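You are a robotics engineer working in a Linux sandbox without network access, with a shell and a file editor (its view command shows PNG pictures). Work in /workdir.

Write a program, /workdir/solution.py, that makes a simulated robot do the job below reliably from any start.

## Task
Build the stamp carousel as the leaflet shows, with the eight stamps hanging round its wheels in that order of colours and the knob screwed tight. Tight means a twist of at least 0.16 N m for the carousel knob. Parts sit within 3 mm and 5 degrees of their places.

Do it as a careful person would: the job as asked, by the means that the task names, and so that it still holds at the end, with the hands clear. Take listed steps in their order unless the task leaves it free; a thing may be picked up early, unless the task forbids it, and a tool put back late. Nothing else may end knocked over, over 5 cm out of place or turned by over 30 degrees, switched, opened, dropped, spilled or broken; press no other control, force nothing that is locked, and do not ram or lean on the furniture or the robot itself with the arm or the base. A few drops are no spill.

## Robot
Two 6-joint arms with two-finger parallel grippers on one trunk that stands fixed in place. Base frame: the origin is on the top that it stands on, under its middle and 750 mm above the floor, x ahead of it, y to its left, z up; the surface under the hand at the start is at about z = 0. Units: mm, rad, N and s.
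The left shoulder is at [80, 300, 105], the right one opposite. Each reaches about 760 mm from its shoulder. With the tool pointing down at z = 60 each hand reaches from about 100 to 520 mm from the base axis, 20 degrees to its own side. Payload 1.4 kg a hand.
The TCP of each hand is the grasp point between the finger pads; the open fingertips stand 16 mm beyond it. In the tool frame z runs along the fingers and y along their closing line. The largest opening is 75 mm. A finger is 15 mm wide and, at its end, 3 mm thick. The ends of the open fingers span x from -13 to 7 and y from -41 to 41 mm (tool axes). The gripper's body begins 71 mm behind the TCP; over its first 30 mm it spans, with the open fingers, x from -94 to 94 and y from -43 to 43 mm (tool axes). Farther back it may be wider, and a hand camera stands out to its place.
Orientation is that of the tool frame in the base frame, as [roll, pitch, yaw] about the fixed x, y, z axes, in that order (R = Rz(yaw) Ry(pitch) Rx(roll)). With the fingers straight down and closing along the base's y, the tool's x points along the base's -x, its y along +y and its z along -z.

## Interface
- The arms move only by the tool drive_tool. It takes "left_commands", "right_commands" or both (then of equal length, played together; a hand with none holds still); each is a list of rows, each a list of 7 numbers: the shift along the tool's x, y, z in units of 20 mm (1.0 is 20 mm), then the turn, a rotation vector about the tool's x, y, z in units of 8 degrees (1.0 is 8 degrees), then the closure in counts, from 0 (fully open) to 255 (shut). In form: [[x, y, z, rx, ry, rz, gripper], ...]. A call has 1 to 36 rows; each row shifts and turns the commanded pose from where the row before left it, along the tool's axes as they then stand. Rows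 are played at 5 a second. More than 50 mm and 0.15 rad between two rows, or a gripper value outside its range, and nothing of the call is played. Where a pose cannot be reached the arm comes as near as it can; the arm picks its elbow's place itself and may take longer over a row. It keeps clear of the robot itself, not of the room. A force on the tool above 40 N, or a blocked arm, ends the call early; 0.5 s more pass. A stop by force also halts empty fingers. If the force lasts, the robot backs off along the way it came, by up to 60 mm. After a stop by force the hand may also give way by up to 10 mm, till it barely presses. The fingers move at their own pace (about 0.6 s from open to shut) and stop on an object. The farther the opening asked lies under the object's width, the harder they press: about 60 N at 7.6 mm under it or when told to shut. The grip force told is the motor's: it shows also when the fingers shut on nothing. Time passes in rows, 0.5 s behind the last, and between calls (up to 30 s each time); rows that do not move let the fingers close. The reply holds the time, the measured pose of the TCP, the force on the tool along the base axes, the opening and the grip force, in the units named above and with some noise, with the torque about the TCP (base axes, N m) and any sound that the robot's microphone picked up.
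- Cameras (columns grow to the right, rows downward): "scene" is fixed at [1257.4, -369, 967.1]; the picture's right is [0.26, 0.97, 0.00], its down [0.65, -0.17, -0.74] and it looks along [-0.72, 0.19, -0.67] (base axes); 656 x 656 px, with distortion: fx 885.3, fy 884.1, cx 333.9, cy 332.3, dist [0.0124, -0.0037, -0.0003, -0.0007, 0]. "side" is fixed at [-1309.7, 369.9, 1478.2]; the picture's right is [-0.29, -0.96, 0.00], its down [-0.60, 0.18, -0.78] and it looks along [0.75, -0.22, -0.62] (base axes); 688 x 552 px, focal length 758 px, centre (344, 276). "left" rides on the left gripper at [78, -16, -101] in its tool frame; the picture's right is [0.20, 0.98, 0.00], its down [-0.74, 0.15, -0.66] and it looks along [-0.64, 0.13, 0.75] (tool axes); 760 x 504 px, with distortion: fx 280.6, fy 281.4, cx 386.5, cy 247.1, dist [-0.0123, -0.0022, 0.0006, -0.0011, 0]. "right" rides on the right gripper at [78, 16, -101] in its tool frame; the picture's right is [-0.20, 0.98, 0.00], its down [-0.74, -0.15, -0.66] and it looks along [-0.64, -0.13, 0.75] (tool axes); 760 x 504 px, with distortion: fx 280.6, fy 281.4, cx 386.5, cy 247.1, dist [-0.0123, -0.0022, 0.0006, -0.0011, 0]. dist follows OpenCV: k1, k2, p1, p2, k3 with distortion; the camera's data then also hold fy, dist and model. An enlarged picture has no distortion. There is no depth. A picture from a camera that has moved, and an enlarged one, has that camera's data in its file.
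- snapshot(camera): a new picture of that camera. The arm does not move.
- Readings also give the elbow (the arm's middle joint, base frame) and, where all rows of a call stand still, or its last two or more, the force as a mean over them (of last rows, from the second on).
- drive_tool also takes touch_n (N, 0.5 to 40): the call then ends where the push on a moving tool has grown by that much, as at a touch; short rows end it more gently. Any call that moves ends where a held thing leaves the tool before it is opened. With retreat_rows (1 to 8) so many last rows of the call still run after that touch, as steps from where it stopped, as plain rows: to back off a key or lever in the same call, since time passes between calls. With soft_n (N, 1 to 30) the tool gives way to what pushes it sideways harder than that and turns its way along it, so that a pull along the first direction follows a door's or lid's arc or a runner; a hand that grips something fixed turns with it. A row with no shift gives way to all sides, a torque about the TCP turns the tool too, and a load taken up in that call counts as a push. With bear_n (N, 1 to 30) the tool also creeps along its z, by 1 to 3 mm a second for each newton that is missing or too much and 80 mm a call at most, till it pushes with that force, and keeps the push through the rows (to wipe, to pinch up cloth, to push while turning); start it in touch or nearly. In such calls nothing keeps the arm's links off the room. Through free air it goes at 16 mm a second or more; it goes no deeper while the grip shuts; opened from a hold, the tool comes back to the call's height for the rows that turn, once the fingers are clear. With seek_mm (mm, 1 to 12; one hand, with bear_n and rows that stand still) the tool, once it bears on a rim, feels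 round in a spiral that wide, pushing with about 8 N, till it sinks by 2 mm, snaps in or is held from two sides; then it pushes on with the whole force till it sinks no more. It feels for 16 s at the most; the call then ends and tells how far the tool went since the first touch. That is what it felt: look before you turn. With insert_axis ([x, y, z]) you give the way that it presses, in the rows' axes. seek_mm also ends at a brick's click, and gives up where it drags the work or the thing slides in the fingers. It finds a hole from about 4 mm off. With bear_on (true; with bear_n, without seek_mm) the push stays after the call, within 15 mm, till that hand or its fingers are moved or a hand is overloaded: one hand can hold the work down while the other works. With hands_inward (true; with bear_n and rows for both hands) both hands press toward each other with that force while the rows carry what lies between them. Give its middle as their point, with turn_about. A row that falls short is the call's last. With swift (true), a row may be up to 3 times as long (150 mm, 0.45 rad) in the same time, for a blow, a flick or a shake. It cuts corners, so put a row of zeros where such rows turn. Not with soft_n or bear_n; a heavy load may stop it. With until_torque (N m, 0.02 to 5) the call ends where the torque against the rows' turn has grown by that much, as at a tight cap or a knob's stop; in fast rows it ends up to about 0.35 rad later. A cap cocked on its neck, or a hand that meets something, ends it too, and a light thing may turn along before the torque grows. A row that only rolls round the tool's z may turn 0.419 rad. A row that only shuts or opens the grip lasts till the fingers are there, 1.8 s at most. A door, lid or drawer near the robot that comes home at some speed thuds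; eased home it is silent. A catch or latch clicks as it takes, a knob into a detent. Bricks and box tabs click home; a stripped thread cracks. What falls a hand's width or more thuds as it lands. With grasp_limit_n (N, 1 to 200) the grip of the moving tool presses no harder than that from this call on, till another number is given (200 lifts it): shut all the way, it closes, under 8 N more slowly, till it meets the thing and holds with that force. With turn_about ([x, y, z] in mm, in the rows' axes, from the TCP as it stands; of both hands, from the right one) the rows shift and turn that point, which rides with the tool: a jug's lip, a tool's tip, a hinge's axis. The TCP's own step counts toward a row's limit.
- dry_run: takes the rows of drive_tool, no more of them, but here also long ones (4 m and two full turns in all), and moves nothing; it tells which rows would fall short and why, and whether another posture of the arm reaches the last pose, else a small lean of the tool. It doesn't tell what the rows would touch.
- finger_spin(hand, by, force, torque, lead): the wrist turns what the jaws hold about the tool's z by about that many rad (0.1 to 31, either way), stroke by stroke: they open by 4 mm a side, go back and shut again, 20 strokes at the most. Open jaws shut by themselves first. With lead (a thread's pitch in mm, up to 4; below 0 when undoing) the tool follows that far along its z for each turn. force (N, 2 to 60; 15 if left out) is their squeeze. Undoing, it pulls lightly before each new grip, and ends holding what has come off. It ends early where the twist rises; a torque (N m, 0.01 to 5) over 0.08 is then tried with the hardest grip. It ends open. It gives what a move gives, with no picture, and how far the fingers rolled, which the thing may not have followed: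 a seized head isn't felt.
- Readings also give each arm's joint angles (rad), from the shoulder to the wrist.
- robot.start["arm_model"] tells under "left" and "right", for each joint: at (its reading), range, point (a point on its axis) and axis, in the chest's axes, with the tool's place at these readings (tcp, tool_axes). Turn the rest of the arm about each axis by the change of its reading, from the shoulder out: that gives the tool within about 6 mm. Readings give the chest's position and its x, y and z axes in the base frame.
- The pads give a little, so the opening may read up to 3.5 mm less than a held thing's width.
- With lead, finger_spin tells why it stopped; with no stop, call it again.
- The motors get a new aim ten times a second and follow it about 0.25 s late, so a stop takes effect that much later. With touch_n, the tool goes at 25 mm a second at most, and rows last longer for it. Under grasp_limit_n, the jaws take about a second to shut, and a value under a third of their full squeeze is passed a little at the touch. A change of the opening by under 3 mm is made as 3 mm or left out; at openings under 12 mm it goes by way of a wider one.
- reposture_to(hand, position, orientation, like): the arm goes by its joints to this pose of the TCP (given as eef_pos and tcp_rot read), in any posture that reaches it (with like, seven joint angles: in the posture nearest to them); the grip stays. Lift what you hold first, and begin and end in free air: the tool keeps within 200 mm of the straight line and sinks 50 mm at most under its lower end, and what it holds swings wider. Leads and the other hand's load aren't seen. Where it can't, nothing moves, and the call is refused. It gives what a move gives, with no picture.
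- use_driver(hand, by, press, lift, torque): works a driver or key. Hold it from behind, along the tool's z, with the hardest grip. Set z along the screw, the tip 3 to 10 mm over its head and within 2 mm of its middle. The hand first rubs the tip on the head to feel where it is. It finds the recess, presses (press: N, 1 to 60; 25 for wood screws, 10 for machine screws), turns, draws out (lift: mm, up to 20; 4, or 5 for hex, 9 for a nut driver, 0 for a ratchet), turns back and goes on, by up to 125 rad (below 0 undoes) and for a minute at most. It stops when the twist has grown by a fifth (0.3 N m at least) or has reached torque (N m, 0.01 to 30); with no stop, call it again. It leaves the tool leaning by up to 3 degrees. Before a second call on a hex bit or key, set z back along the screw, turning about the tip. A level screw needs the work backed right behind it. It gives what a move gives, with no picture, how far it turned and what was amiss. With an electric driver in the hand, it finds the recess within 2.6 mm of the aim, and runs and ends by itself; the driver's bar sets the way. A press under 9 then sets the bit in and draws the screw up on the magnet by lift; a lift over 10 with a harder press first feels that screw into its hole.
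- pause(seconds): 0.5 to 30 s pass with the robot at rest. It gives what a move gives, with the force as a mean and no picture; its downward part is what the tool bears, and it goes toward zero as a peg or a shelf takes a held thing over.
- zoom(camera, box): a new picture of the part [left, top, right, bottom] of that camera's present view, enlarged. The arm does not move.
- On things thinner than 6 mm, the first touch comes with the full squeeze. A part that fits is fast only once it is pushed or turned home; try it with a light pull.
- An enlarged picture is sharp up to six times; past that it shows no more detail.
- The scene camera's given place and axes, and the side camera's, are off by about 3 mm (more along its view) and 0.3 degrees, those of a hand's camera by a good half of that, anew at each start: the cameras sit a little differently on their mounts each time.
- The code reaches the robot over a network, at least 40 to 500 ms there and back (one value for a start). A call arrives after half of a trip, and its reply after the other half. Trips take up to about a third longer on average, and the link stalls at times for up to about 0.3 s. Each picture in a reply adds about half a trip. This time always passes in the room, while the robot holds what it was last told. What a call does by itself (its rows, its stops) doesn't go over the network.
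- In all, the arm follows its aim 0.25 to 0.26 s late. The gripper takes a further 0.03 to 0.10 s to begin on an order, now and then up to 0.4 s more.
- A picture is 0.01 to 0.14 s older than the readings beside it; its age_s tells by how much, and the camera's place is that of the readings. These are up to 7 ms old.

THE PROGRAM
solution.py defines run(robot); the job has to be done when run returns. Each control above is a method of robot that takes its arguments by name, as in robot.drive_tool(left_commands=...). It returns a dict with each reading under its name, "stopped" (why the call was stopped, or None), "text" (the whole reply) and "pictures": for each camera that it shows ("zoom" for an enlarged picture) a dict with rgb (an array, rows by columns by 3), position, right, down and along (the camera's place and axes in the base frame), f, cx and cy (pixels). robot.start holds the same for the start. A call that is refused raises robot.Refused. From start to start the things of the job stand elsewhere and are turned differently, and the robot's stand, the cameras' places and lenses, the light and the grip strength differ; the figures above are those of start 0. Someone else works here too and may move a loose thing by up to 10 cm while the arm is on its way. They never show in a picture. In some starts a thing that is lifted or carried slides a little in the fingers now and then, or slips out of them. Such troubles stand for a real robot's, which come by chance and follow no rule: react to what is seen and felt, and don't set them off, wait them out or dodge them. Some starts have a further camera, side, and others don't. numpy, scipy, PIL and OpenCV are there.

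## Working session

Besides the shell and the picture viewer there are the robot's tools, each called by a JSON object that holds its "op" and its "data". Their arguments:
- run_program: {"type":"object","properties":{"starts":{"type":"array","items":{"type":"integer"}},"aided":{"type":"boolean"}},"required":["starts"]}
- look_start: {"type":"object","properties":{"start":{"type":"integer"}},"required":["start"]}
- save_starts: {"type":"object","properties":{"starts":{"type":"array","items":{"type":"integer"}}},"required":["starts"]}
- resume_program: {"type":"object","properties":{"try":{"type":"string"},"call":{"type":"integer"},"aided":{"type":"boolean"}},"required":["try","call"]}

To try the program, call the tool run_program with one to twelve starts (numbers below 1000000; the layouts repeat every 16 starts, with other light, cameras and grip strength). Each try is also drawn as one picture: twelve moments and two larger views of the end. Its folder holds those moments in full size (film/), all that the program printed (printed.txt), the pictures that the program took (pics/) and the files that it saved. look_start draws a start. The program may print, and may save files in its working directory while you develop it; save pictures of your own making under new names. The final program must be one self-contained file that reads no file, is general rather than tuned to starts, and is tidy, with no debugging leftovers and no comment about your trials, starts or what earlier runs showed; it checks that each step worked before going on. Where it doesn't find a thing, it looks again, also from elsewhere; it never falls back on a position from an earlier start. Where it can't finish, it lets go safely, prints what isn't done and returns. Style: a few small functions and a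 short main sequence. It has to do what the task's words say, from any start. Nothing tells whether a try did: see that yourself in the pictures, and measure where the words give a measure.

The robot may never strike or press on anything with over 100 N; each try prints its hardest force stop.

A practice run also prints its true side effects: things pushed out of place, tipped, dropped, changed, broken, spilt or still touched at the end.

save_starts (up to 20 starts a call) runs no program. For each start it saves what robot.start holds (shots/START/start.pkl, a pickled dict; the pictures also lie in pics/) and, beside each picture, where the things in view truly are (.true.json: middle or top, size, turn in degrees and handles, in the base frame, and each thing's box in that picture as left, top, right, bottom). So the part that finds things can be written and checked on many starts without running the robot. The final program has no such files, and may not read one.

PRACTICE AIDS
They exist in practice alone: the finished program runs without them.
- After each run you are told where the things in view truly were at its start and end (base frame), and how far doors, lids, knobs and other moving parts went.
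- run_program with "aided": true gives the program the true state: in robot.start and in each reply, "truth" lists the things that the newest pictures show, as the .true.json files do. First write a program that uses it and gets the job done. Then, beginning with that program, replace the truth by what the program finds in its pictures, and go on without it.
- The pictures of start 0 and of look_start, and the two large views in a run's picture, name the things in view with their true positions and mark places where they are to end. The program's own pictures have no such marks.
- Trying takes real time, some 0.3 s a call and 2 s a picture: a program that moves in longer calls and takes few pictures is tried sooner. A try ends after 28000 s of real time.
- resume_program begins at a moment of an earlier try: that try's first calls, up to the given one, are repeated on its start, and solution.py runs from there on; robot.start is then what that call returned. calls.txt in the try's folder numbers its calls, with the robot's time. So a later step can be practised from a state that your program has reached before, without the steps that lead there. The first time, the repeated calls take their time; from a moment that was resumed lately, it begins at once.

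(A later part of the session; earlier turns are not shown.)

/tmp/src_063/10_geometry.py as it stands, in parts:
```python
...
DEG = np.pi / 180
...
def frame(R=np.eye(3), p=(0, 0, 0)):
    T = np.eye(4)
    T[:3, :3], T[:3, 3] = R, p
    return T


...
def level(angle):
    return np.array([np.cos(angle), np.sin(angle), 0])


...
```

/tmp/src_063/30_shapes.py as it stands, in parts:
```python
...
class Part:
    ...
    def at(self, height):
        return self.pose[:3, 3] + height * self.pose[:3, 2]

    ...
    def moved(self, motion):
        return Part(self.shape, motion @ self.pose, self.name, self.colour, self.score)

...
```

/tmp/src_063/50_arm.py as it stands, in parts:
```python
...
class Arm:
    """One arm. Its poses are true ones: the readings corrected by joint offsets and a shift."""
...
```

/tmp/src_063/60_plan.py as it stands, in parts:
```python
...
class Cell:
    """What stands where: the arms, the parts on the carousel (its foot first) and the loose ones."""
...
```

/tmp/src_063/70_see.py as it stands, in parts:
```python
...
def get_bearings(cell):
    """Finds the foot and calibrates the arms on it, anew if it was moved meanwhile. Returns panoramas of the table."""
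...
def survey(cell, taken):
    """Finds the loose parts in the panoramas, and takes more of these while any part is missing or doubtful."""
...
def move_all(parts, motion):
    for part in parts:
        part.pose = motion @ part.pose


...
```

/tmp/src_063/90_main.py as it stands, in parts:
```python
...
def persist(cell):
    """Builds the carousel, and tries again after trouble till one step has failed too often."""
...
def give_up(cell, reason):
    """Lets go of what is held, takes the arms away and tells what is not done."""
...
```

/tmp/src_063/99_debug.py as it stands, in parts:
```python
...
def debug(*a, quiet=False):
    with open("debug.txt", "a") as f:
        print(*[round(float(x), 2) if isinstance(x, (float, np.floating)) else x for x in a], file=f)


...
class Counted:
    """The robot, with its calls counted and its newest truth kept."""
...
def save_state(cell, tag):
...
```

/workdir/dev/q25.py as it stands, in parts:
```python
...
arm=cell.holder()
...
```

```bash
cd /workdir && sed -n 1600,2091p solution.py
```

```text
    return seen


def misplaced(cell, arm, parts, slack=2.5):
    """Those of the carousel's parts that are not seen within the slack of their places."""
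    seen = measure(cell, arm, cell.built[-1].middle(), 2.5, parts)
    ways = [found.middle() - part.middle() for part, found in zip(parts, seen)]
    common = np.median(ways, axis=0) if len(parts) > 2 else 0
    return [part for part, found, way in zip(parts, seen, ways) if found.score < 0.45 or norm(way - common) > slack]


def straighten(cell):
    """Stands the model of the carousel upright on the table again, where the last look had it."""
    foot = cell.built[0]
    move_all(cell.built, frame(rot(bearing(foot.pose[:, 0]) * Z), foot.at(90) * [1, 1, 0]) @ inv(foot.pose))


def match(views, parts):
    """How well the outlines of these parts lie on the views' edges."""
    edges = [[np.vstack(e) for e in zip(*(view.outline(part, parts, 5) for part in parts))] for view in views]
    return sum(view.scores(*e, UNSHIFTED, 3)[0] for view, e in zip(views, edges) if len(e[0]))


def find_carousel(cell):
    """Finds the carousel again from the perches, though it may have been pushed aside and its wheels turned."""
    foot = cell.built[0]
    views = [arm.look(foot.box(130)) for arm in cell.arms]
    ways = np.array(list(product(range(-120, 121, 4), range(-120, 121, 4), [0])))
    fits = 0
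    for view in views:
        points, tangents = (np.vstack(e) for e in zip(*(view.outline(part, cell.built, 5) for part in cell.built)))
        fits += maximum_filter(view.scores(points, tangents, ways[:, None], 3).reshape(61, 61), 2) if len(points) else 0
    move_all(cell.built, frame(p=ways[np.argmax(fits)]))
    for group in wheel_groups(cell):
        angles = np.arange(-180, 180, 4) * DEG / (1 if 1 < len(group) <= group[0].shape.slots else group[0].shape.slots)
        turns = [twist(np.r_[0, 0, 0, angle * Z], foot.at(0)) for angle in angles]
        move_all(group, max(turns, key=lambda turn: match(views, [part.moved(turn) for part in group])))
    measure(cell, min(cell.arms, key=lambda arm: norm(foot.at(0) - shoulder_axis(arm.side))), foot.at(90), 4)
    straighten(cell)
    cell.note_places()
    for arm in cell.arms:
        arm.perch = perch_for(arm, foot)
        travel(cell, arm, arm.perch)


# ---------------------------------------------------------------- handling the parts

def draw_near(cell, grasp, part):
    """Brings the open hand to where its approach begins, and looks."""
    arm = grasp.arm
    arm.opening = grasp.opening()
    travel(cell, arm, arm.joints(backed(grasp.pose(part), grasp.stand_off())))
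    spot(cell, arm, part, 6)


def take(cell, grasp, part):
    """Brings the fingers round the part, looking on the way, and shuts them."""
    arm = grasp.arm
    arm.glide(backed(grasp.pose(part), 0.8 * grasp.stand_off()))
    with arm.way_out(arm.goal, opening=grasp.opening()):
        arm.creep(backed(grasp.pose(part), 32), step=14, tolerance=3)
        spot(cell, arm, part, 2.5)
        arm.creep(grasp.pose(part), step=6, tolerance=1)
        spot(cell, arm, part, 1.5)
        arm.touch_up(grasp.pose(part))
        arm.grip(0, grasp.hold.squeeze)
        if not -5 < arm.gap - grasp.width() < (6 if grasp.roll else 2.5):
            raise Trouble("the fingers did not shut on the part")
    held = part.moved(inv(arm.pose()))
    arm.held, arm.grasp = held.moved(frame(p=-held.at(grasp.hold.height)[1] * Y)), grasp


def can_reach(cell, arm, poses, gap):
    """Whether the robot's own check lets the arm go to the first pose, and on through the others."""
    stops = [arm.joints(pose, -0.02) for pose in poses]
    if any(q is None for q in stops):
        return False
    return arm.can_pass(Space(cell, arm).route(stops[0], gap, arm.held) + stops[1:])


def can_take(cell, grasp, part):
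    pose = grasp.pose(part)
    poses = backed(pose, grasp.stand_off()), backed(pose, -3), grasp.lifts(pose, part, cell.loose)[-1]
    return can_reach(cell, grasp.arm, poses, grasp.opening())


def pick(cell, grasp, part):
    """Whether the part is lifted; seen from near by, the grasp may turn out not to suit it."""
    arm, other = grasp.arm, grasp.arm.other
    swept = np.vstack([arm.balls(arm.joints(pose), OPEN) for pose, _, _ in grasp.stops(part)])
    if gap_between(swept, other.balls(other.q, OPEN)) < 70:
        travel(cell, other, other.away)
    if not can_take(cell, grasp, part):
        return False
    axis = part.pose[:3, 2]
    draw_near(cell, grasp, part)
    if (axis @ part.pose[:3, 2] < 0.9 or pick_cost(Space(cell, arm, [part]), grasp, part) > grasp.cost + 20
            or not can_take(cell, grasp, part)):
        return False
    take(cell, grasp, part)
    for pose, step in zip(grasp.lifts(arm.goal, part, cell.loose), (4, 7, 15)):
        arm.glide(pose, step=step)
    cell.loose.remove(part)
    cell.taken.append(part)
    look_at_load(arm)
    return True


def post_watch(cell, arm):
    """Brings the other arm back to its perch."""
    if abs(arm.other.aim - arm.other.perch).max() > 0.01:
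        travel(cell, arm, arm.perch)
        travel(cell, arm.other, arm.other.perch)


def let_go(arm, spare=10):
    arm.grip(arm.grasp.width() + spare)
    part, arm.held = arm.load()[0], None
    return part


def hand_over(cell, giver, place):
    """Passes the held part to the other arm, which takes it by its other end."""
    travel(cell, giver, giver.perch)
    plan = handover_plan(cell, giver.grasp, giver.load()[0], place)
    if not plan:
        raise Trouble("no way to hand the part over")
    _, shown, taking = plan
    travel(cell, giver, giver.joints(giver.grasp.pose(shown)))
    look_at_load(giver)
    part = giver.load()[0]
    draw_near(cell, taking, part)
    take(cell, taking, part)
    let_go(giver)
    giver.glide(backed(giver.goal, 60))
    taking.arm.glide(backed(taking.arm.goal, 30))
    travel(cell, giver, giver.perch)
    look_at_load(taking.arm)
    return taking.arm


def turn_at(arm, place):
    """How the held part is best turned at its place."""
    if not (plan := place.plan(arm.grasp, arm.held)):
        raise Trouble("the part's place is out of reach")
    return plan[1]


def thread(cell, arm, place):
    """Puts the held part over the rod's threaded end, from where it slides down by itself."""
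    turn = turn_at(arm, place)

    def over(height):
        return spun(place.at(ROD_TOP + height), turn) @ inv(arm.held.pose)

    travel(cell, arm, arm.joints(over(25)))
    with arm.way_out(over(25)):
        for look in range(14):
            measure(cell, arm, place.at(ROD_TOP)[:3, 3], 1.5 if look else 4)
            *aside, height = apply(inv(place.at(ROD_TOP)), arm.load()[0].at(0))
            if height < -5 and norm(aside) < 2.5:
                held, part = arm.held, let_go(arm, 4)
                arm.grip(0)
                if arm.gap < arm.grasp.width() - 5:
                    break
                arm.held = held
                arm.glide(over(0))
            elif height < 8 and norm(aside) < (min(1.1 + 0.15 * look, 1.8) if height > -2 else 2.5):
                arm.creep(over(-8), step=3, tolerance=9, gain=np.array([0.8, 0.8, 0.3]))
            else:
                arm.creep(over(4), step=5, tolerance=0.7)
        else:
            raise Trouble("the part does not go over the rod")
    arm.grip(arm.grasp.opening())
    return replace(part, pose=spun(place.seat(), bearing((inv(place.seat()) @ part.pose)[:, 0])))


def hang(cell, arm, place):
    """Slides the held stamp into its slot and lowers it into the seat."""
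    turn = turn_at(arm, place)

    def at(out, up):
        return spun(place.at(out, up), turn) @ inv(arm.held.pose)

    travel(cell, arm, arm.joints(at(50, 15)))
    with arm.way_out(at(50, 13)):
        for out, reach in ((29, 4), (19, 1.5)):
            measure(cell, arm, place.at(0, 46)[:3, 3], reach)
            arm.creep(at(out, 8), step=5, tolerance=0.8)
        arm.creep(at(10, 8), step=4, tolerance=9)
        for _ in range(3):
            arm.creep(at(0, 7), step=3.5, tolerance=1.5, gain=0.5)
            measure(cell, arm, place.at(0, 46)[:3, 3])
            out, aside, _ = apply(inv(place.seat()), arm.load()[0].at(40))
            if -3.5 < out < 1.5 and abs(aside) < 3:
                break
        else:
            raise Trouble("the stamp did not go into its slot")
        arm.creep(at(0, 2), step=3, tolerance=2, gain=0.5)
    return replace(let_go(arm), pose=place.seat())


def put_down(cell, arm):
    """Sets the held part down, upright or as it lay, where it or another was taken from (tubes stand on pegs)."""
    space, options, last = Space(cell, arm), [], cell.taken[-1]
    sites = [part.site() for part in cell.taken if part.shape is not TUBE or part is last]
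    stances = (np.eye(4), 0), (shifted(last.pose, -last.site()), 20)
    for site, turn, (stance, cost) in product(sites, np.arange(0, 360, 20) * DEG, stances):
        pose = frame(rot(turn * Z), site) @ stance @ inv(arm.held.pose)
        way_out = [(backed(pose, way), arm.grasp.opening(), None) for way in (0, 50)]
        options.append((cost + space.cost([(shifted(pose, 30 * Z), arm.gap, arm.held), *way_out], site[2]), pose))
    for _, pose in ranked(options):
        if can_reach(cell, arm, (shifted(pose, 30 * Z), shifted(pose, -10 * Z), backed(pose, 50)), arm.gap):
            break
    else:
        raise Trouble("no place to put the part down")
    travel(cell, arm, arm.joints(shifted(pose, 30 * Z)))
    arm.creep(shifted(pose, -3 * Z), tolerance=9, gain=np.array([0.8, 0.8, 0.3]))
    cell.loose.append(let_go(arm))
    arm.glide(backed(arm.goal, 50))
    travel(cell, arm, arm.perch)


def fetch(cell, places):
    """Picks up the handiest of the loose parts that have a place under their name; returns the arm that holds it."""
    for _ in range(30):
        wanted = [part for part in cell.loose if part.name in places]
        plan = cheapest((*plan, part) for part in wanted if (plan := plan_for(cell, part, places[part.name])))
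        if not plan:
            cell.tried = []
            raise Trouble(f"{', '.join(places)}: not to be {'reached' if wanted else 'seen'}")
        _, grasp, part = plan
        cell.tried.append(grasp.pose(part))
        if not pick(cell, grasp, part):
            travel(cell, grasp.arm, grasp.arm.perch)
        post_watch(cell, grasp.arm)
        if cell.holder() and not grasp.roll:
            return grasp.arm
        if cell.holder():
            put_down(cell, grasp.arm)
    raise Trouble("no grasp suits the part")


# ---------------------------------------------------------------- the knob

KNOB_CAUGHT, KNOB_SEATED = 178.7, 172.5     # its heights when the thread has just taken it, and when it is home
TIGHT = 0.25                                # N m; with a margin for the torque reading


def catch_thread(cell, arm, place):
    """Sets the knob on the rod and turns it with a light push, each time a little aside, till the thread takes it."""
    turn = turn_at(arm, place)

    def over(height, twirl, aside=0):
        return shifted(spun(place.at(ROD_TOP + height), turn + twirl * place.twirl), aside) @ inv(arm.held.pose)

    def sunk(reach=1.5):
        measure(cell, arm, place.at(ROD_TOP)[:3, 3], reach)
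        *aside, height = apply(inv(place.seat()), arm.load()[0].at(0))
        return height < 1 and norm(aside) < 2

    travel(cell, arm, arm.joints(over(25, 0)))
    with arm.way_out(over(25, 0)):
        sunk(4)
        for attempt in range(10):
            aside = 0.4 * np.sqrt(attempt) * level(2.4 * attempt)
            arm.creep(over(5, 0), step=8, tolerance=3)
            for height in (4, 2):
                arm.creep(over(height, 1, aside), tolerance=0.6)
                sunk()
            for step, twirl in enumerate(np.linspace(0.9, -1, 12), 1):
                arm.glide(over(KNOB_CAUGHT - ROD_TOP, twirl, aside), np.array([0.8, 0.8, 0.2]))
                if step % 3 == 0 and sunk():
                    return replace(let_go(arm), pose=place.seat())
        raise Trouble("the knob does not take the thread")


def widest_stroke(cell, knob):
    """The grasps, 10 degrees apart, along the widest clockwise stroke that an arm can make round the knob."""
    strokes = []

    def easy(space, grasp):
        q = grasp.arm.joints(grasp.pose(knob), 0.13)
        return q is not None and q[2] > 58 * DEG and space.cost([(grasp.pose(knob), grasp.opening(), None)]) < 25

    for arm, tilt in product(cell.arms, np.arange(25, 51, 5) * DEG):
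        space = Space(cell, arm, [knob, cell.built[0]], (arm.other.perch, OPEN))
        facing = bearing(knob.at(0) - shoulder_axis(arm.side)) - bearing(knob.pose[:, 0])
        grasps = [Grasp(arm, KNOB.holds[0], tilt, facing - turn) for turn in np.arange(-90, 91, 10) * DEG]
        for free, run in groupby(grasps, lambda grasp: easy(space, grasp)):
            run = list(run)
            if free and np.isfinite(space.cost([(backed(run[len(run) // 2].pose(knob), 50), OPEN, None)])):
                strokes.append(run)
    if not strokes:
        raise Trouble("the knob is out of reach")
    return max(strokes, key=lambda run: len(run) - 8 * run[0].tilt)


def wind(arm, knob, grasps, up=-1):
    """Takes the hand round the knob through the grasps, pressing down a little; yields the torque against each step."""
    for grasp in grasps:
        arm.glide(shifted(grasp.pose(knob), up * Z), np.array([0.6, 0.6, 0.3]))
        yield arm.reply[arm.name + "_ft_torque"][2]


def swing_round(arm, knob, grasps):
    """Takes the open hand round the knob, high enough to pass over the stamps."""
    arm.glide(shifted(arm.goal, 6 * Z))
    list(wind(arm, knob, grasps, up=6))


def knob_height(cell, arm, knob):
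    """Looks how far down the rod the knob has got."""
    rod = OnRod(cell, 0)
    height = apply(inv(rod.seat()), measure(cell, arm, knob.middle(), 1.5, [knob])[0].at(0))[2]
    knob.pose = rod.at(height)
    return height


def turn_home(cell, stroke, knob):
    """Makes strokes till two in a row meet the twist that is asked for; squeezes harder where the fingers only slip."""
    arm, squeeze, tight, heights = stroke[0].arm, stroke[0].hold.squeeze, 0, []
    arm.creep(stroke[0].pose(knob), tolerance=1)
    friction = list(wind(arm, knob, stroke[1:]))
    for _ in range(500 // len(stroke)):
        swing_round(arm, knob, stroke[-3::-4])
        arm.creep(stroke[0].pose(knob), tolerance=1)
        heights.append(knob_height(cell, arm, knob))
        if tight and heights[-1] > KNOB_SEATED + 2.5:
            raise Trouble("the knob is stiff before it is home")
        if tight == 2:
            return
        if len(heights) > 6 and heights[-1] > heights[-7] - 0.5:
            squeeze = min(squeeze + 4, 55)
        arm.touch_up(stroke[0].pose(knob))
        arm.grip(0, squeeze)
        twists = (torque - idle for torque, idle in zip(wind(arm, knob, stroke[1:]), friction))
        tight = tight + 1 if any(t >= TIGHT for t in twists) else 0
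        arm.grip(stroke[0].opening())
    raise Trouble("the knob does not get tight")


def screw_down(cell):
    """Brings the open fingers round the knob, turns it home and takes the hand away."""
    knob, = cell.fitted(KNOB.name)
    stroke = widest_stroke(cell, knob)
    arm, middle = stroke[0].arm, len(stroke) // 2
    arm.opening = stroke[0].opening()
    travel(cell, arm, arm.joints(backed(stroke[middle].pose(knob), 50)))
    measure(cell, arm, knob.middle(), 4)
    exits = stroke[middle].pose(knob), arm.goal
    with arm.way_out(*exits, opening=arm.opening):
        arm.creep(stroke[middle].pose(knob), step=10, tolerance=1.5)
        swing_round(arm, knob, stroke[middle::-3])
        turn_home(cell, stroke, knob)
    swing_round(arm, knob, stroke[:middle:2] + [stroke[middle]])
    arm.glide(backed(arm.goal, 50))
    travel(cell, arm, arm.perch)
    straighten(cell)


# ---------------------------------------------------------------- the job

# The leaflet's two tiers: the height at which the tube stands, the wheel, and its stamps counter-clockwise from above.
# The first stamp of the upper tier hangs over the first of the lower one.
TIERS = ((18, LARGE_WHEEL, ("red", "blue", "green", "yellow", "black")),
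         (95, SMALL_WHEEL, ("orange", "white", "purple")))


def slots_for(cell, wheel, names, first_over):
    """Gives the stamps, in their order, the slots in which they are easiest to hang; the first best over a stamp."""
    slots = [InSlot(cell, wheel, k) for k in range(len(names))]

    def cost(stamp, slot):
        crowded = copy(cell)
        crowded.loose = [part for part in cell.loose if part is stamp or part.name not in names]
        crowded.built = cell.built + [Part(STAMP, other.seat()) for other in slots if other is not slot]
        return (plan_for(crowded, stamp, InSlot(crowded, wheel, slot.slot)) or [1000])[0]

    def rating(given):
        aside = first_over and norm((given[names[0]].seat()[:3, 3] - first_over.at(0))[:2]) > 25
        return sum(cost(p, given[p.name]) for p in cell.loose if p.name in given) + (300 if aside else 0)

    return min((dict(zip(names, slots[k:] + slots[:k])) for k in range(len(names))), key=rating)


def fit_part(cell, places, put):
    """Brings one part to the place under its name, and sees that it stays there."""
    arm = cell.holder() or fetch(cell, places)
    place = places[arm.held.name]
    for _ in range(2):
        if not arm.grasp.suits(place):
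            arm = hand_over(cell, arm, place)
    part = put(cell, arm, place)
    cell.built.append(part)
    cell.tried = []
    arm.glide(backed(arm.goal, 55))
    slack = 2.5 if part.shape is STAMP else 4
    doubtful = misplaced(cell, arm, [part], slack)
    travel(cell, arm, arm.perch)
    if doubtful and misplaced(cell, arm, [part], slack):
        raise Trouble(f"{part.name}: not to be seen in its place")
    straighten(cell)


def inspect(cell):
    """Sees that all the stamps still hang in their slots."""
    doubtful = [part for part in cell.built if part.shape is STAMP]
    for arm in cell.arms:
        if not (doubtful := misplaced(cell, arm, doubtful)):
            return
    raise Trouble(f"{', '.join(part.name for part in doubtful)}: no longer to be seen in place")


def build(cell):
    """Takes those of the leaflet's steps that are still to be done."""
    first_below = None
    for tier, (base, wheel, names) in enumerate(TIERS):
        if len(cell.fitted(TUBE.name)) == tier:
            fit_part(cell, {TUBE.name: OnRod(cell, base)}, thread)
        if not cell.fitted(wheel.name):
            fit_part(cell, {wheel.name: OnRod(cell, base + TUBE.height, slot_over=first_below)}, thread)
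        if names[0] not in cell.slots:
            cell.slots |= slots_for(cell, *cell.fitted(wheel.name), names, first_below)
        while empty := {name: cell.slots[name] for name in names if not cell.fitted(name)}:
            fit_part(cell, empty, hang)
        first_below, = cell.fitted(names[0])
    if not cell.fitted(KNOB.name):
        fit_part(cell, {KNOB.name: OnRod(cell, KNOB_CAUGHT, twirl=18 * DEG)}, catch_thread)
    screw_down(cell)
    inspect(cell)


def withdraw(cell):
    """Takes the arms back to their perches."""
    for arm in sorted(cell.arms, key=lambda arm: -abs(arm.aim - arm.perch).max()):
        if not arm.held:
            arm.grip(max(arm.opening, 40))
        travel(cell, arm, arm.perch)


def recover(cell, afresh):
    """After trouble: looks again at everything. A held part is kept, unless it has to be taken afresh."""
    withdraw(cell)
    find_carousel(cell)
    if arm := cell.holder():
        if look_at_load(arm, 5) > 0.45 and not afresh:
            return
        put_down(cell, arm)
    may_be_gone = [part for part in cell.built[1:] if part.shape is STAMP or part is cell.built[-1]]
    doubtful = misplaced(cell, cell.arms[1], may_be_gone, slack=np.inf)
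    cell.built = [part for part in cell.built if part not in doubtful]
    survey(cell, panoramas(cell))
    for part in doubtful:
        if sum(p.name == part.name for p in cell.built + cell.loose) < (2 if part.shape is TUBE else 1):
            cell.built.append(part)


def persist(cell):
    """Builds the carousel, and tries again after trouble till one step has failed too often."""
    failures = Counter()
    while True:
        try:
            if failures:
                recover(cell, failures[len(cell.built)] % 2 == 0)
            return build(cell)
        except Trouble as trouble:
            print("Trouble:", trouble)
            failures[len(cell.built)] += 1
            if failures[len(cell.built)] > 4:
                raise


def give_up(cell, reason):
    """Lets go of what is held, takes the arms away and tells what is not done."""
    missing = Counter([TUBE.name, TUBE.name, LARGE_WHEEL.name, SMALL_WHEEL.name, *COLOURS, KNOB.name])
    missing -= Counter(part.name for part in cell.built)
    print(f"Not done ({reason}). Not fitted: {', '.join(missing.elements()) or 'nothing'}. The knob may not be tight.")
    with suppress(Trouble):
        if cell.holder():
            put_down(cell, cell.holder())
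        withdraw(cell)


def run(robot):
    cell = Cell(robot)
    try:
        survey(cell, get_bearings(cell))
        persist(cell)
        print("The carousel is built and its knob is tight.")
    except (Trouble, robot.Refused) as reason:
        give_up(cell, reason)
```

```bash
cd /workdir && cat build.py && cat src/99_debug.py && ls dev | tr '\n' ' ' && grep -n "DEBUG" src/90_main.py src/70_see.py | cut -c1-200
```

```text
import glob,sys,re
final='final' in sys.argv
main=[a for a in sys.argv[1:] if a.endswith('.py')]
parts=[open(f).read().rstrip('\n') for f in sorted(glob.glob('/workdir/src/*.py')) if not(final and 'debug' in f)]
parts+=[open(f).read() for f in main]
s='\n\n\n'.join(parts)+'\n'
if final: s=''.join(l for l in s.splitlines(True) if '# DEBUG' not in l)
open('/workdir/solution.py','w').write(s)
print(len(s.splitlines()),'lines')
import pickle, time, os
np.set_printoptions(precision=2, suppress=True, linewidth=170)
_LOG = []


def debug(*a, quiet=False):
    with open("debug.txt", "a") as f:
        print(*[round(float(x), 2) if isinstance(x, (float, np.floating)) else x for x in a], file=f)


def draw(view, parts, name=None, in_front=(), im=None, col=(255, 0, 255)):
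    if im is None:
        im = view.rgb[..., ::-1].copy()
        im[~view.mask] = im[~view.mask] * 0.8 + [40, 0, 0]
    for part in parts:
        for u in view.px(view.outline(part, [*parts, *in_front], 5)[0]) if part else ():
            cv2.circle(im, tuple(int(x * 16) for x in u), 12, col, -1, cv2.LINE_AA, 4)
    if name:
        os.makedirs("dbg", exist_ok=True)
        _LOG.append(name)
        cv2.imwrite(f"dbg/{len(_LOG):03d}_{name.replace(' ', '_')}.jpg", im)
    return im


def near_foot(reply):
    """The truth of what is on or near the carousel."""
    ts = reply.get("truth") or []
    foot = [t for t in ts if "foot" in t["name"]]
    return " ".join(f"{t['name'].split()[0]}{[int(v) for v in t['centre']]}t{t.get('tilt')}y{t['yaw']:.0f}" for t in ts if foot and norm(np.subtract(t["centre"], foot[0]["centre"])[:2]) < 110 and "board" not in t["name"])


class Counted:
    """The robot, with its calls counted and its newest truth kept."""

    def __init__(self, robot, first=0):
        self.robot, self.start, self.calls, self.last = robot, robot.start, first, robot.start
        self.Refused = robot.Refused

    def __getattr__(self, name):
        def call(**kw):
            self.calls += 1
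            reply = getattr(self.robot, name)(**kw)
            if reply.get("pictures"):
                self.last = reply
            if name == "drive_tool":
                for line in reply["text"].splitlines():
                    if "sound" in line or "heard" in line or "microphone" in line:
                        debug("SOUND", self.calls, line)
            return reply
        return call


def save_state(cell, tag):
    robot = cell.arms[0].robot
    shapes = {id(globals()[n]): n for n in ("FOOT", "TUBE", "STAMP", "KNOB", "LARGE_WHEEL", "SMALL_WHEEL")}
    enc = lambda p: p and (shapes[id(p.shape)], p.pose, p.name, p.colour)
    arms = [{**{k: v for k, v in vars(a).items() if k not in ("robot", "other", "held", "grasp", "reply", "lens")}, "held": enc(a.held),
             "lens": {k: v for k, v in a.lens.items() if k != "rgb"},
             "grasp": a.grasp and (vars(a.grasp.hold), a.grasp.tilt, a.grasp.turn, a.grasp.cramped)} for a in cell.arms]
    pickle.dump((arms, [enc(p) for p in cell.built], [enc(p) for p in cell.loose], cell.visited, [enc(p) for p in cell.taken], {n: (s.wheel.name, s.slot) for n, s in cell.slots.items()}), open(f"state_{tag}.pkl", "wb"))
    debug("=== state", tag, "call", getattr(robot, "calls", None), "time", cell.arms[0].reply["time"], cell.arms[1].reply["time"], "real", round(time.time() - _T0))


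def load_state(robot, path):
    arms, built, loose, visited, *more = pickle.load(open(path, "rb"))
    dec = lambda e: e and Part(globals()[e[0]], e[1], e[2] or globals()[e[0]].name, e[3])
    cell = Cell.__new__(Cell)
    cell.arms, cell.built, cell.loose, cell.visited = [Arm.__new__(Arm) for a in arms], [dec(e) for e in built], [dec(e) for e in loose], visited
    cell.taken, cell.survey_turns = [dec(e) for e in more[0]] if more else [], cycle((0.2, -0.2, 0.1, -0.1, 0))
    cell.tried = []
    cell.slots = {n: InSlot(cell, cell.fitted(w)[0], k) for n, (w, k) in more[1].items()} if more else {}
    for a, d, o in zip(cell.arms, arms, cell.arms[::-1]):
        a.lead, a.adrift = np.zeros(6), False
        vars(a).update(d, robot=robot, other=o, held=dec(d["held"]), grasp=d["grasp"] and Grasp(a, Hold(*list(d["grasp"][0].values())[:5]), *d["grasp"][1:]), reply={"time": 0})
    return cell


_T0 = time.time()
__pycache__ b1.py b10.py b11.py b2.py b3.py b4.py b5.py b6.py b7.py b8.py b9.py base.py c1.py c2.py c3.py cams.pkl collect.py corr30.pkl corr44.pkl dbg e1.py e2.py ed.py f1.py far.py far_left.pkl far_right.pkl feet.pkl feet2.pkl footmoves.py g1.py g2.py k0.py k1.py k2.py k3.py k4.py k5.py k6.py k7.py k8.py k9.py kin.py lim.py m1.py main1.py mc.py mc0.py mem0.py mem1.py mkgo.py mont.py off.py p1.py p10.py p11.py p2.py p3.py p4.py p5.py p6.py p7.py p8.py p9.py q1.py q10.py q11.py q12.py q13.py q14.py q15.py q16.py q2.py q20.py q21.py q22.py q23.py q24.py q25.py q3.py q4.py q5.py q6.py q7.py q8.py q9.py r_dry.py r_go.py r_knob.py r_probe.py r_q.py s1.py s2.py s3.py s5.py s6.py s7.py sum.sh sv.py sync.py t1.py t10.py t11.py t12.py t13.py t14.py t15.py t2.py t3.py t4.py t5.py t6.py t7.py t8.py t9.py tw.py undef.py v0.py vis.py src/90_main.py:43:    save_state(cell, f"{len(cell.built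):02d}")  # DEBUG
src/90_main.py:109:            debug("TROUBLE", trouble, cell.arms[0].robot.calls)  # DEBUG
src/90_main.py:110:            save_state(cell, f"trouble{sum(failures.values())}")  # DEBUG
src/90_main.py:128:    robot = Counted(robot)  # DEBUG
src/90_main.py:132:        save_state(cell, "01")  # DEBUG
src/70_see.py:17:    draw(view, [foot], "glance")  # DEBUG
src/70_see.py:30:        debug("first sight", [f[0] for f in found])  # DEBUG
src/70_see.py:51:            draw(view, [seen], "bearings")  # DEBUG
src/70_see.py:89:    debug("stayed", score, seen and rod_ends(seen) - rod_ends(first))  # DEBUG
src/70_see.py:125:    for p in cell.loose: debug("found", p.name or p.shape.height, p.middle(), p.pose[:3, 2], p.score)  # DEBUG
src/70_see.py:126:    for view in views: draw(view, cell.loose, "survey")  # DEBUG
src/70_see.py:133:    debug("   outline points", len(view.outline(part, near, 4)[0]))  # DEBUG
src/70_see.py:153:    draw(view, [fitting.placed(p) for p in fitting.parts], "spot")  # DEBUG
src/70_see.py:154:    debug("spot", arm.name, np.array([s[0] for s in shares]), seen.middle() - part.middle(), "in hand", apply(inv(arm.pose()), seen.middle()), np.array([fitting.share([p]) for p in n
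src/70_see.py:171:    draw(view, [seen], "load")  # DEBUG
src/70_see.py:172:    debug("load", arm.name, seen.score, apply(inv(arm.pose()), seen.middle()) - arm.held.middle(), rotvec((seen.pose @ inv(arm.load()[0].pose))[:3, :3]) @ arm.pose()[:3, :3] / DEG)  
src/70_see.py:207:        debug("AGAIN", fitting.share(cell.built, own))  # DEBUG
src/70_see.py:211:    for view in (own, second): draw(view, [fitting.placed(p, view) for p in fitting.parts], "measure")  # DEBUG
src/70_see.py:212:    debug("measure", arm.name, np.array([fitting.share(ps, v) for ps in (cell.built, load) for v in (own, second)]), *(np.r_[f.x[:3], f.x[3:] / DEG].round(1) if norm(f.doubt[:3]) > 1
src/70_see.py:213:    debug("   truth", near_foot(arm.robot.last))  # DEBUG
src/70_see.py:228:    for p, s in zip(checked, seen): debug("   CHECK", p.name, fitting.share([p], own), fitting.share([p], second), s.middle() - p.middle(), rotvec((s.pose @ inv(p.pose))[:3, :3]) / D
src/70_see.py:266:    debug("carousel", ways[np.argmax(fits)], np.max(fits))  # DEBUG
```

```bash
cd /workdir && cat > dev/r_footmove.py <<'EOF'
# practice only: pretends that the foot stood elsewhere during the first sightings, and later shifts the model of the carousel
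class Enough(Exception):
    pass

_S = {"n": 0}
_sighting, _fit_foot, _look, _fit_part, _thread = sighting, fit_foot, Arm.look, fit_part, thread


def early():
    return _S["n"] < _S["k"]


def sighting(arm, view, foot):
    if early():
        foot = foot.moved(frame(p=_S["d"]))
    _S["n"] += 1
    debug("SIGHTING", _S["n"], arm.name, foot.at(0), foot.score)
    return _sighting(arm, view, foot)


def look(self, points, depth=np.inf):
    if early():
        _S["guess"] = True
        points = points - _S["d"]
    return _look(self, points, depth)


def fit_foot(view, foot):
    if _S.pop("guess", False):
        foot = foot.moved(frame(p=-_S["d"]))
    return _fit_foot(view, foot)


Arm.look = look


def thread(cell, arm, place):
    n = len(cell.built)
    if n in _S["shifts"]:
        d = _S["shifts"].pop(n)
        debug("FAKE SHIFT", n, d, "from", cell.built[0].at(0))
        print("FAKE SHIFT", n, d.round(), "from", cell.built[0].at(0).round())
        move_all(cell.built, frame(p=d))
    return _thread(cell, arm, place)


def fit_part(cell, places, put):
    if len(cell.built) >= 3:
        raise Enough()
    return _fit_part(cell, places, put)


def run(robot):
    rng = np.random.default_rng(int(abs(robot.start["left_eef_pos"][0] * 10 + robot.start["right_eef_pos"][2] * 1000)))
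    _S["k"] = int(rng.choice([2, 3, 4, 5, 6, 7, 8, 10]))
    _S["d"] = rng.uniform(25, 100) * level(rng.uniform(0, 6.28))
    _S["shifts"] = {n: rng.uniform(30, 100) * level(rng.uniform(0, 6.28)) for n in (1, 2)}
    print("k", _S["k"], "d", _S["d"].round())
    robot = Counted(robot)
    cell = Cell(robot)
    try:
        taken = get_bearings(cell)
        _S["k"] = 0
        print("foot", cell.built[0].at(0).round(1), "calls", robot.calls, [(a.offsets / DEG).round(1) for a in cell.arms])
        survey(cell, taken)
        print("found", len(cell.loose), min(p.score for p in cell.loose))
        save_state(cell, "01")
        persist(cell)
    except Enough:
        print("enough; foot", cell.built[0].at(0).round(1))
    except (Trouble, robot.Refused) as reason:
        give_up(cell, reason)
EOF
python3 build.py dev/r_footmove.py
```

```text
2286 lines
```

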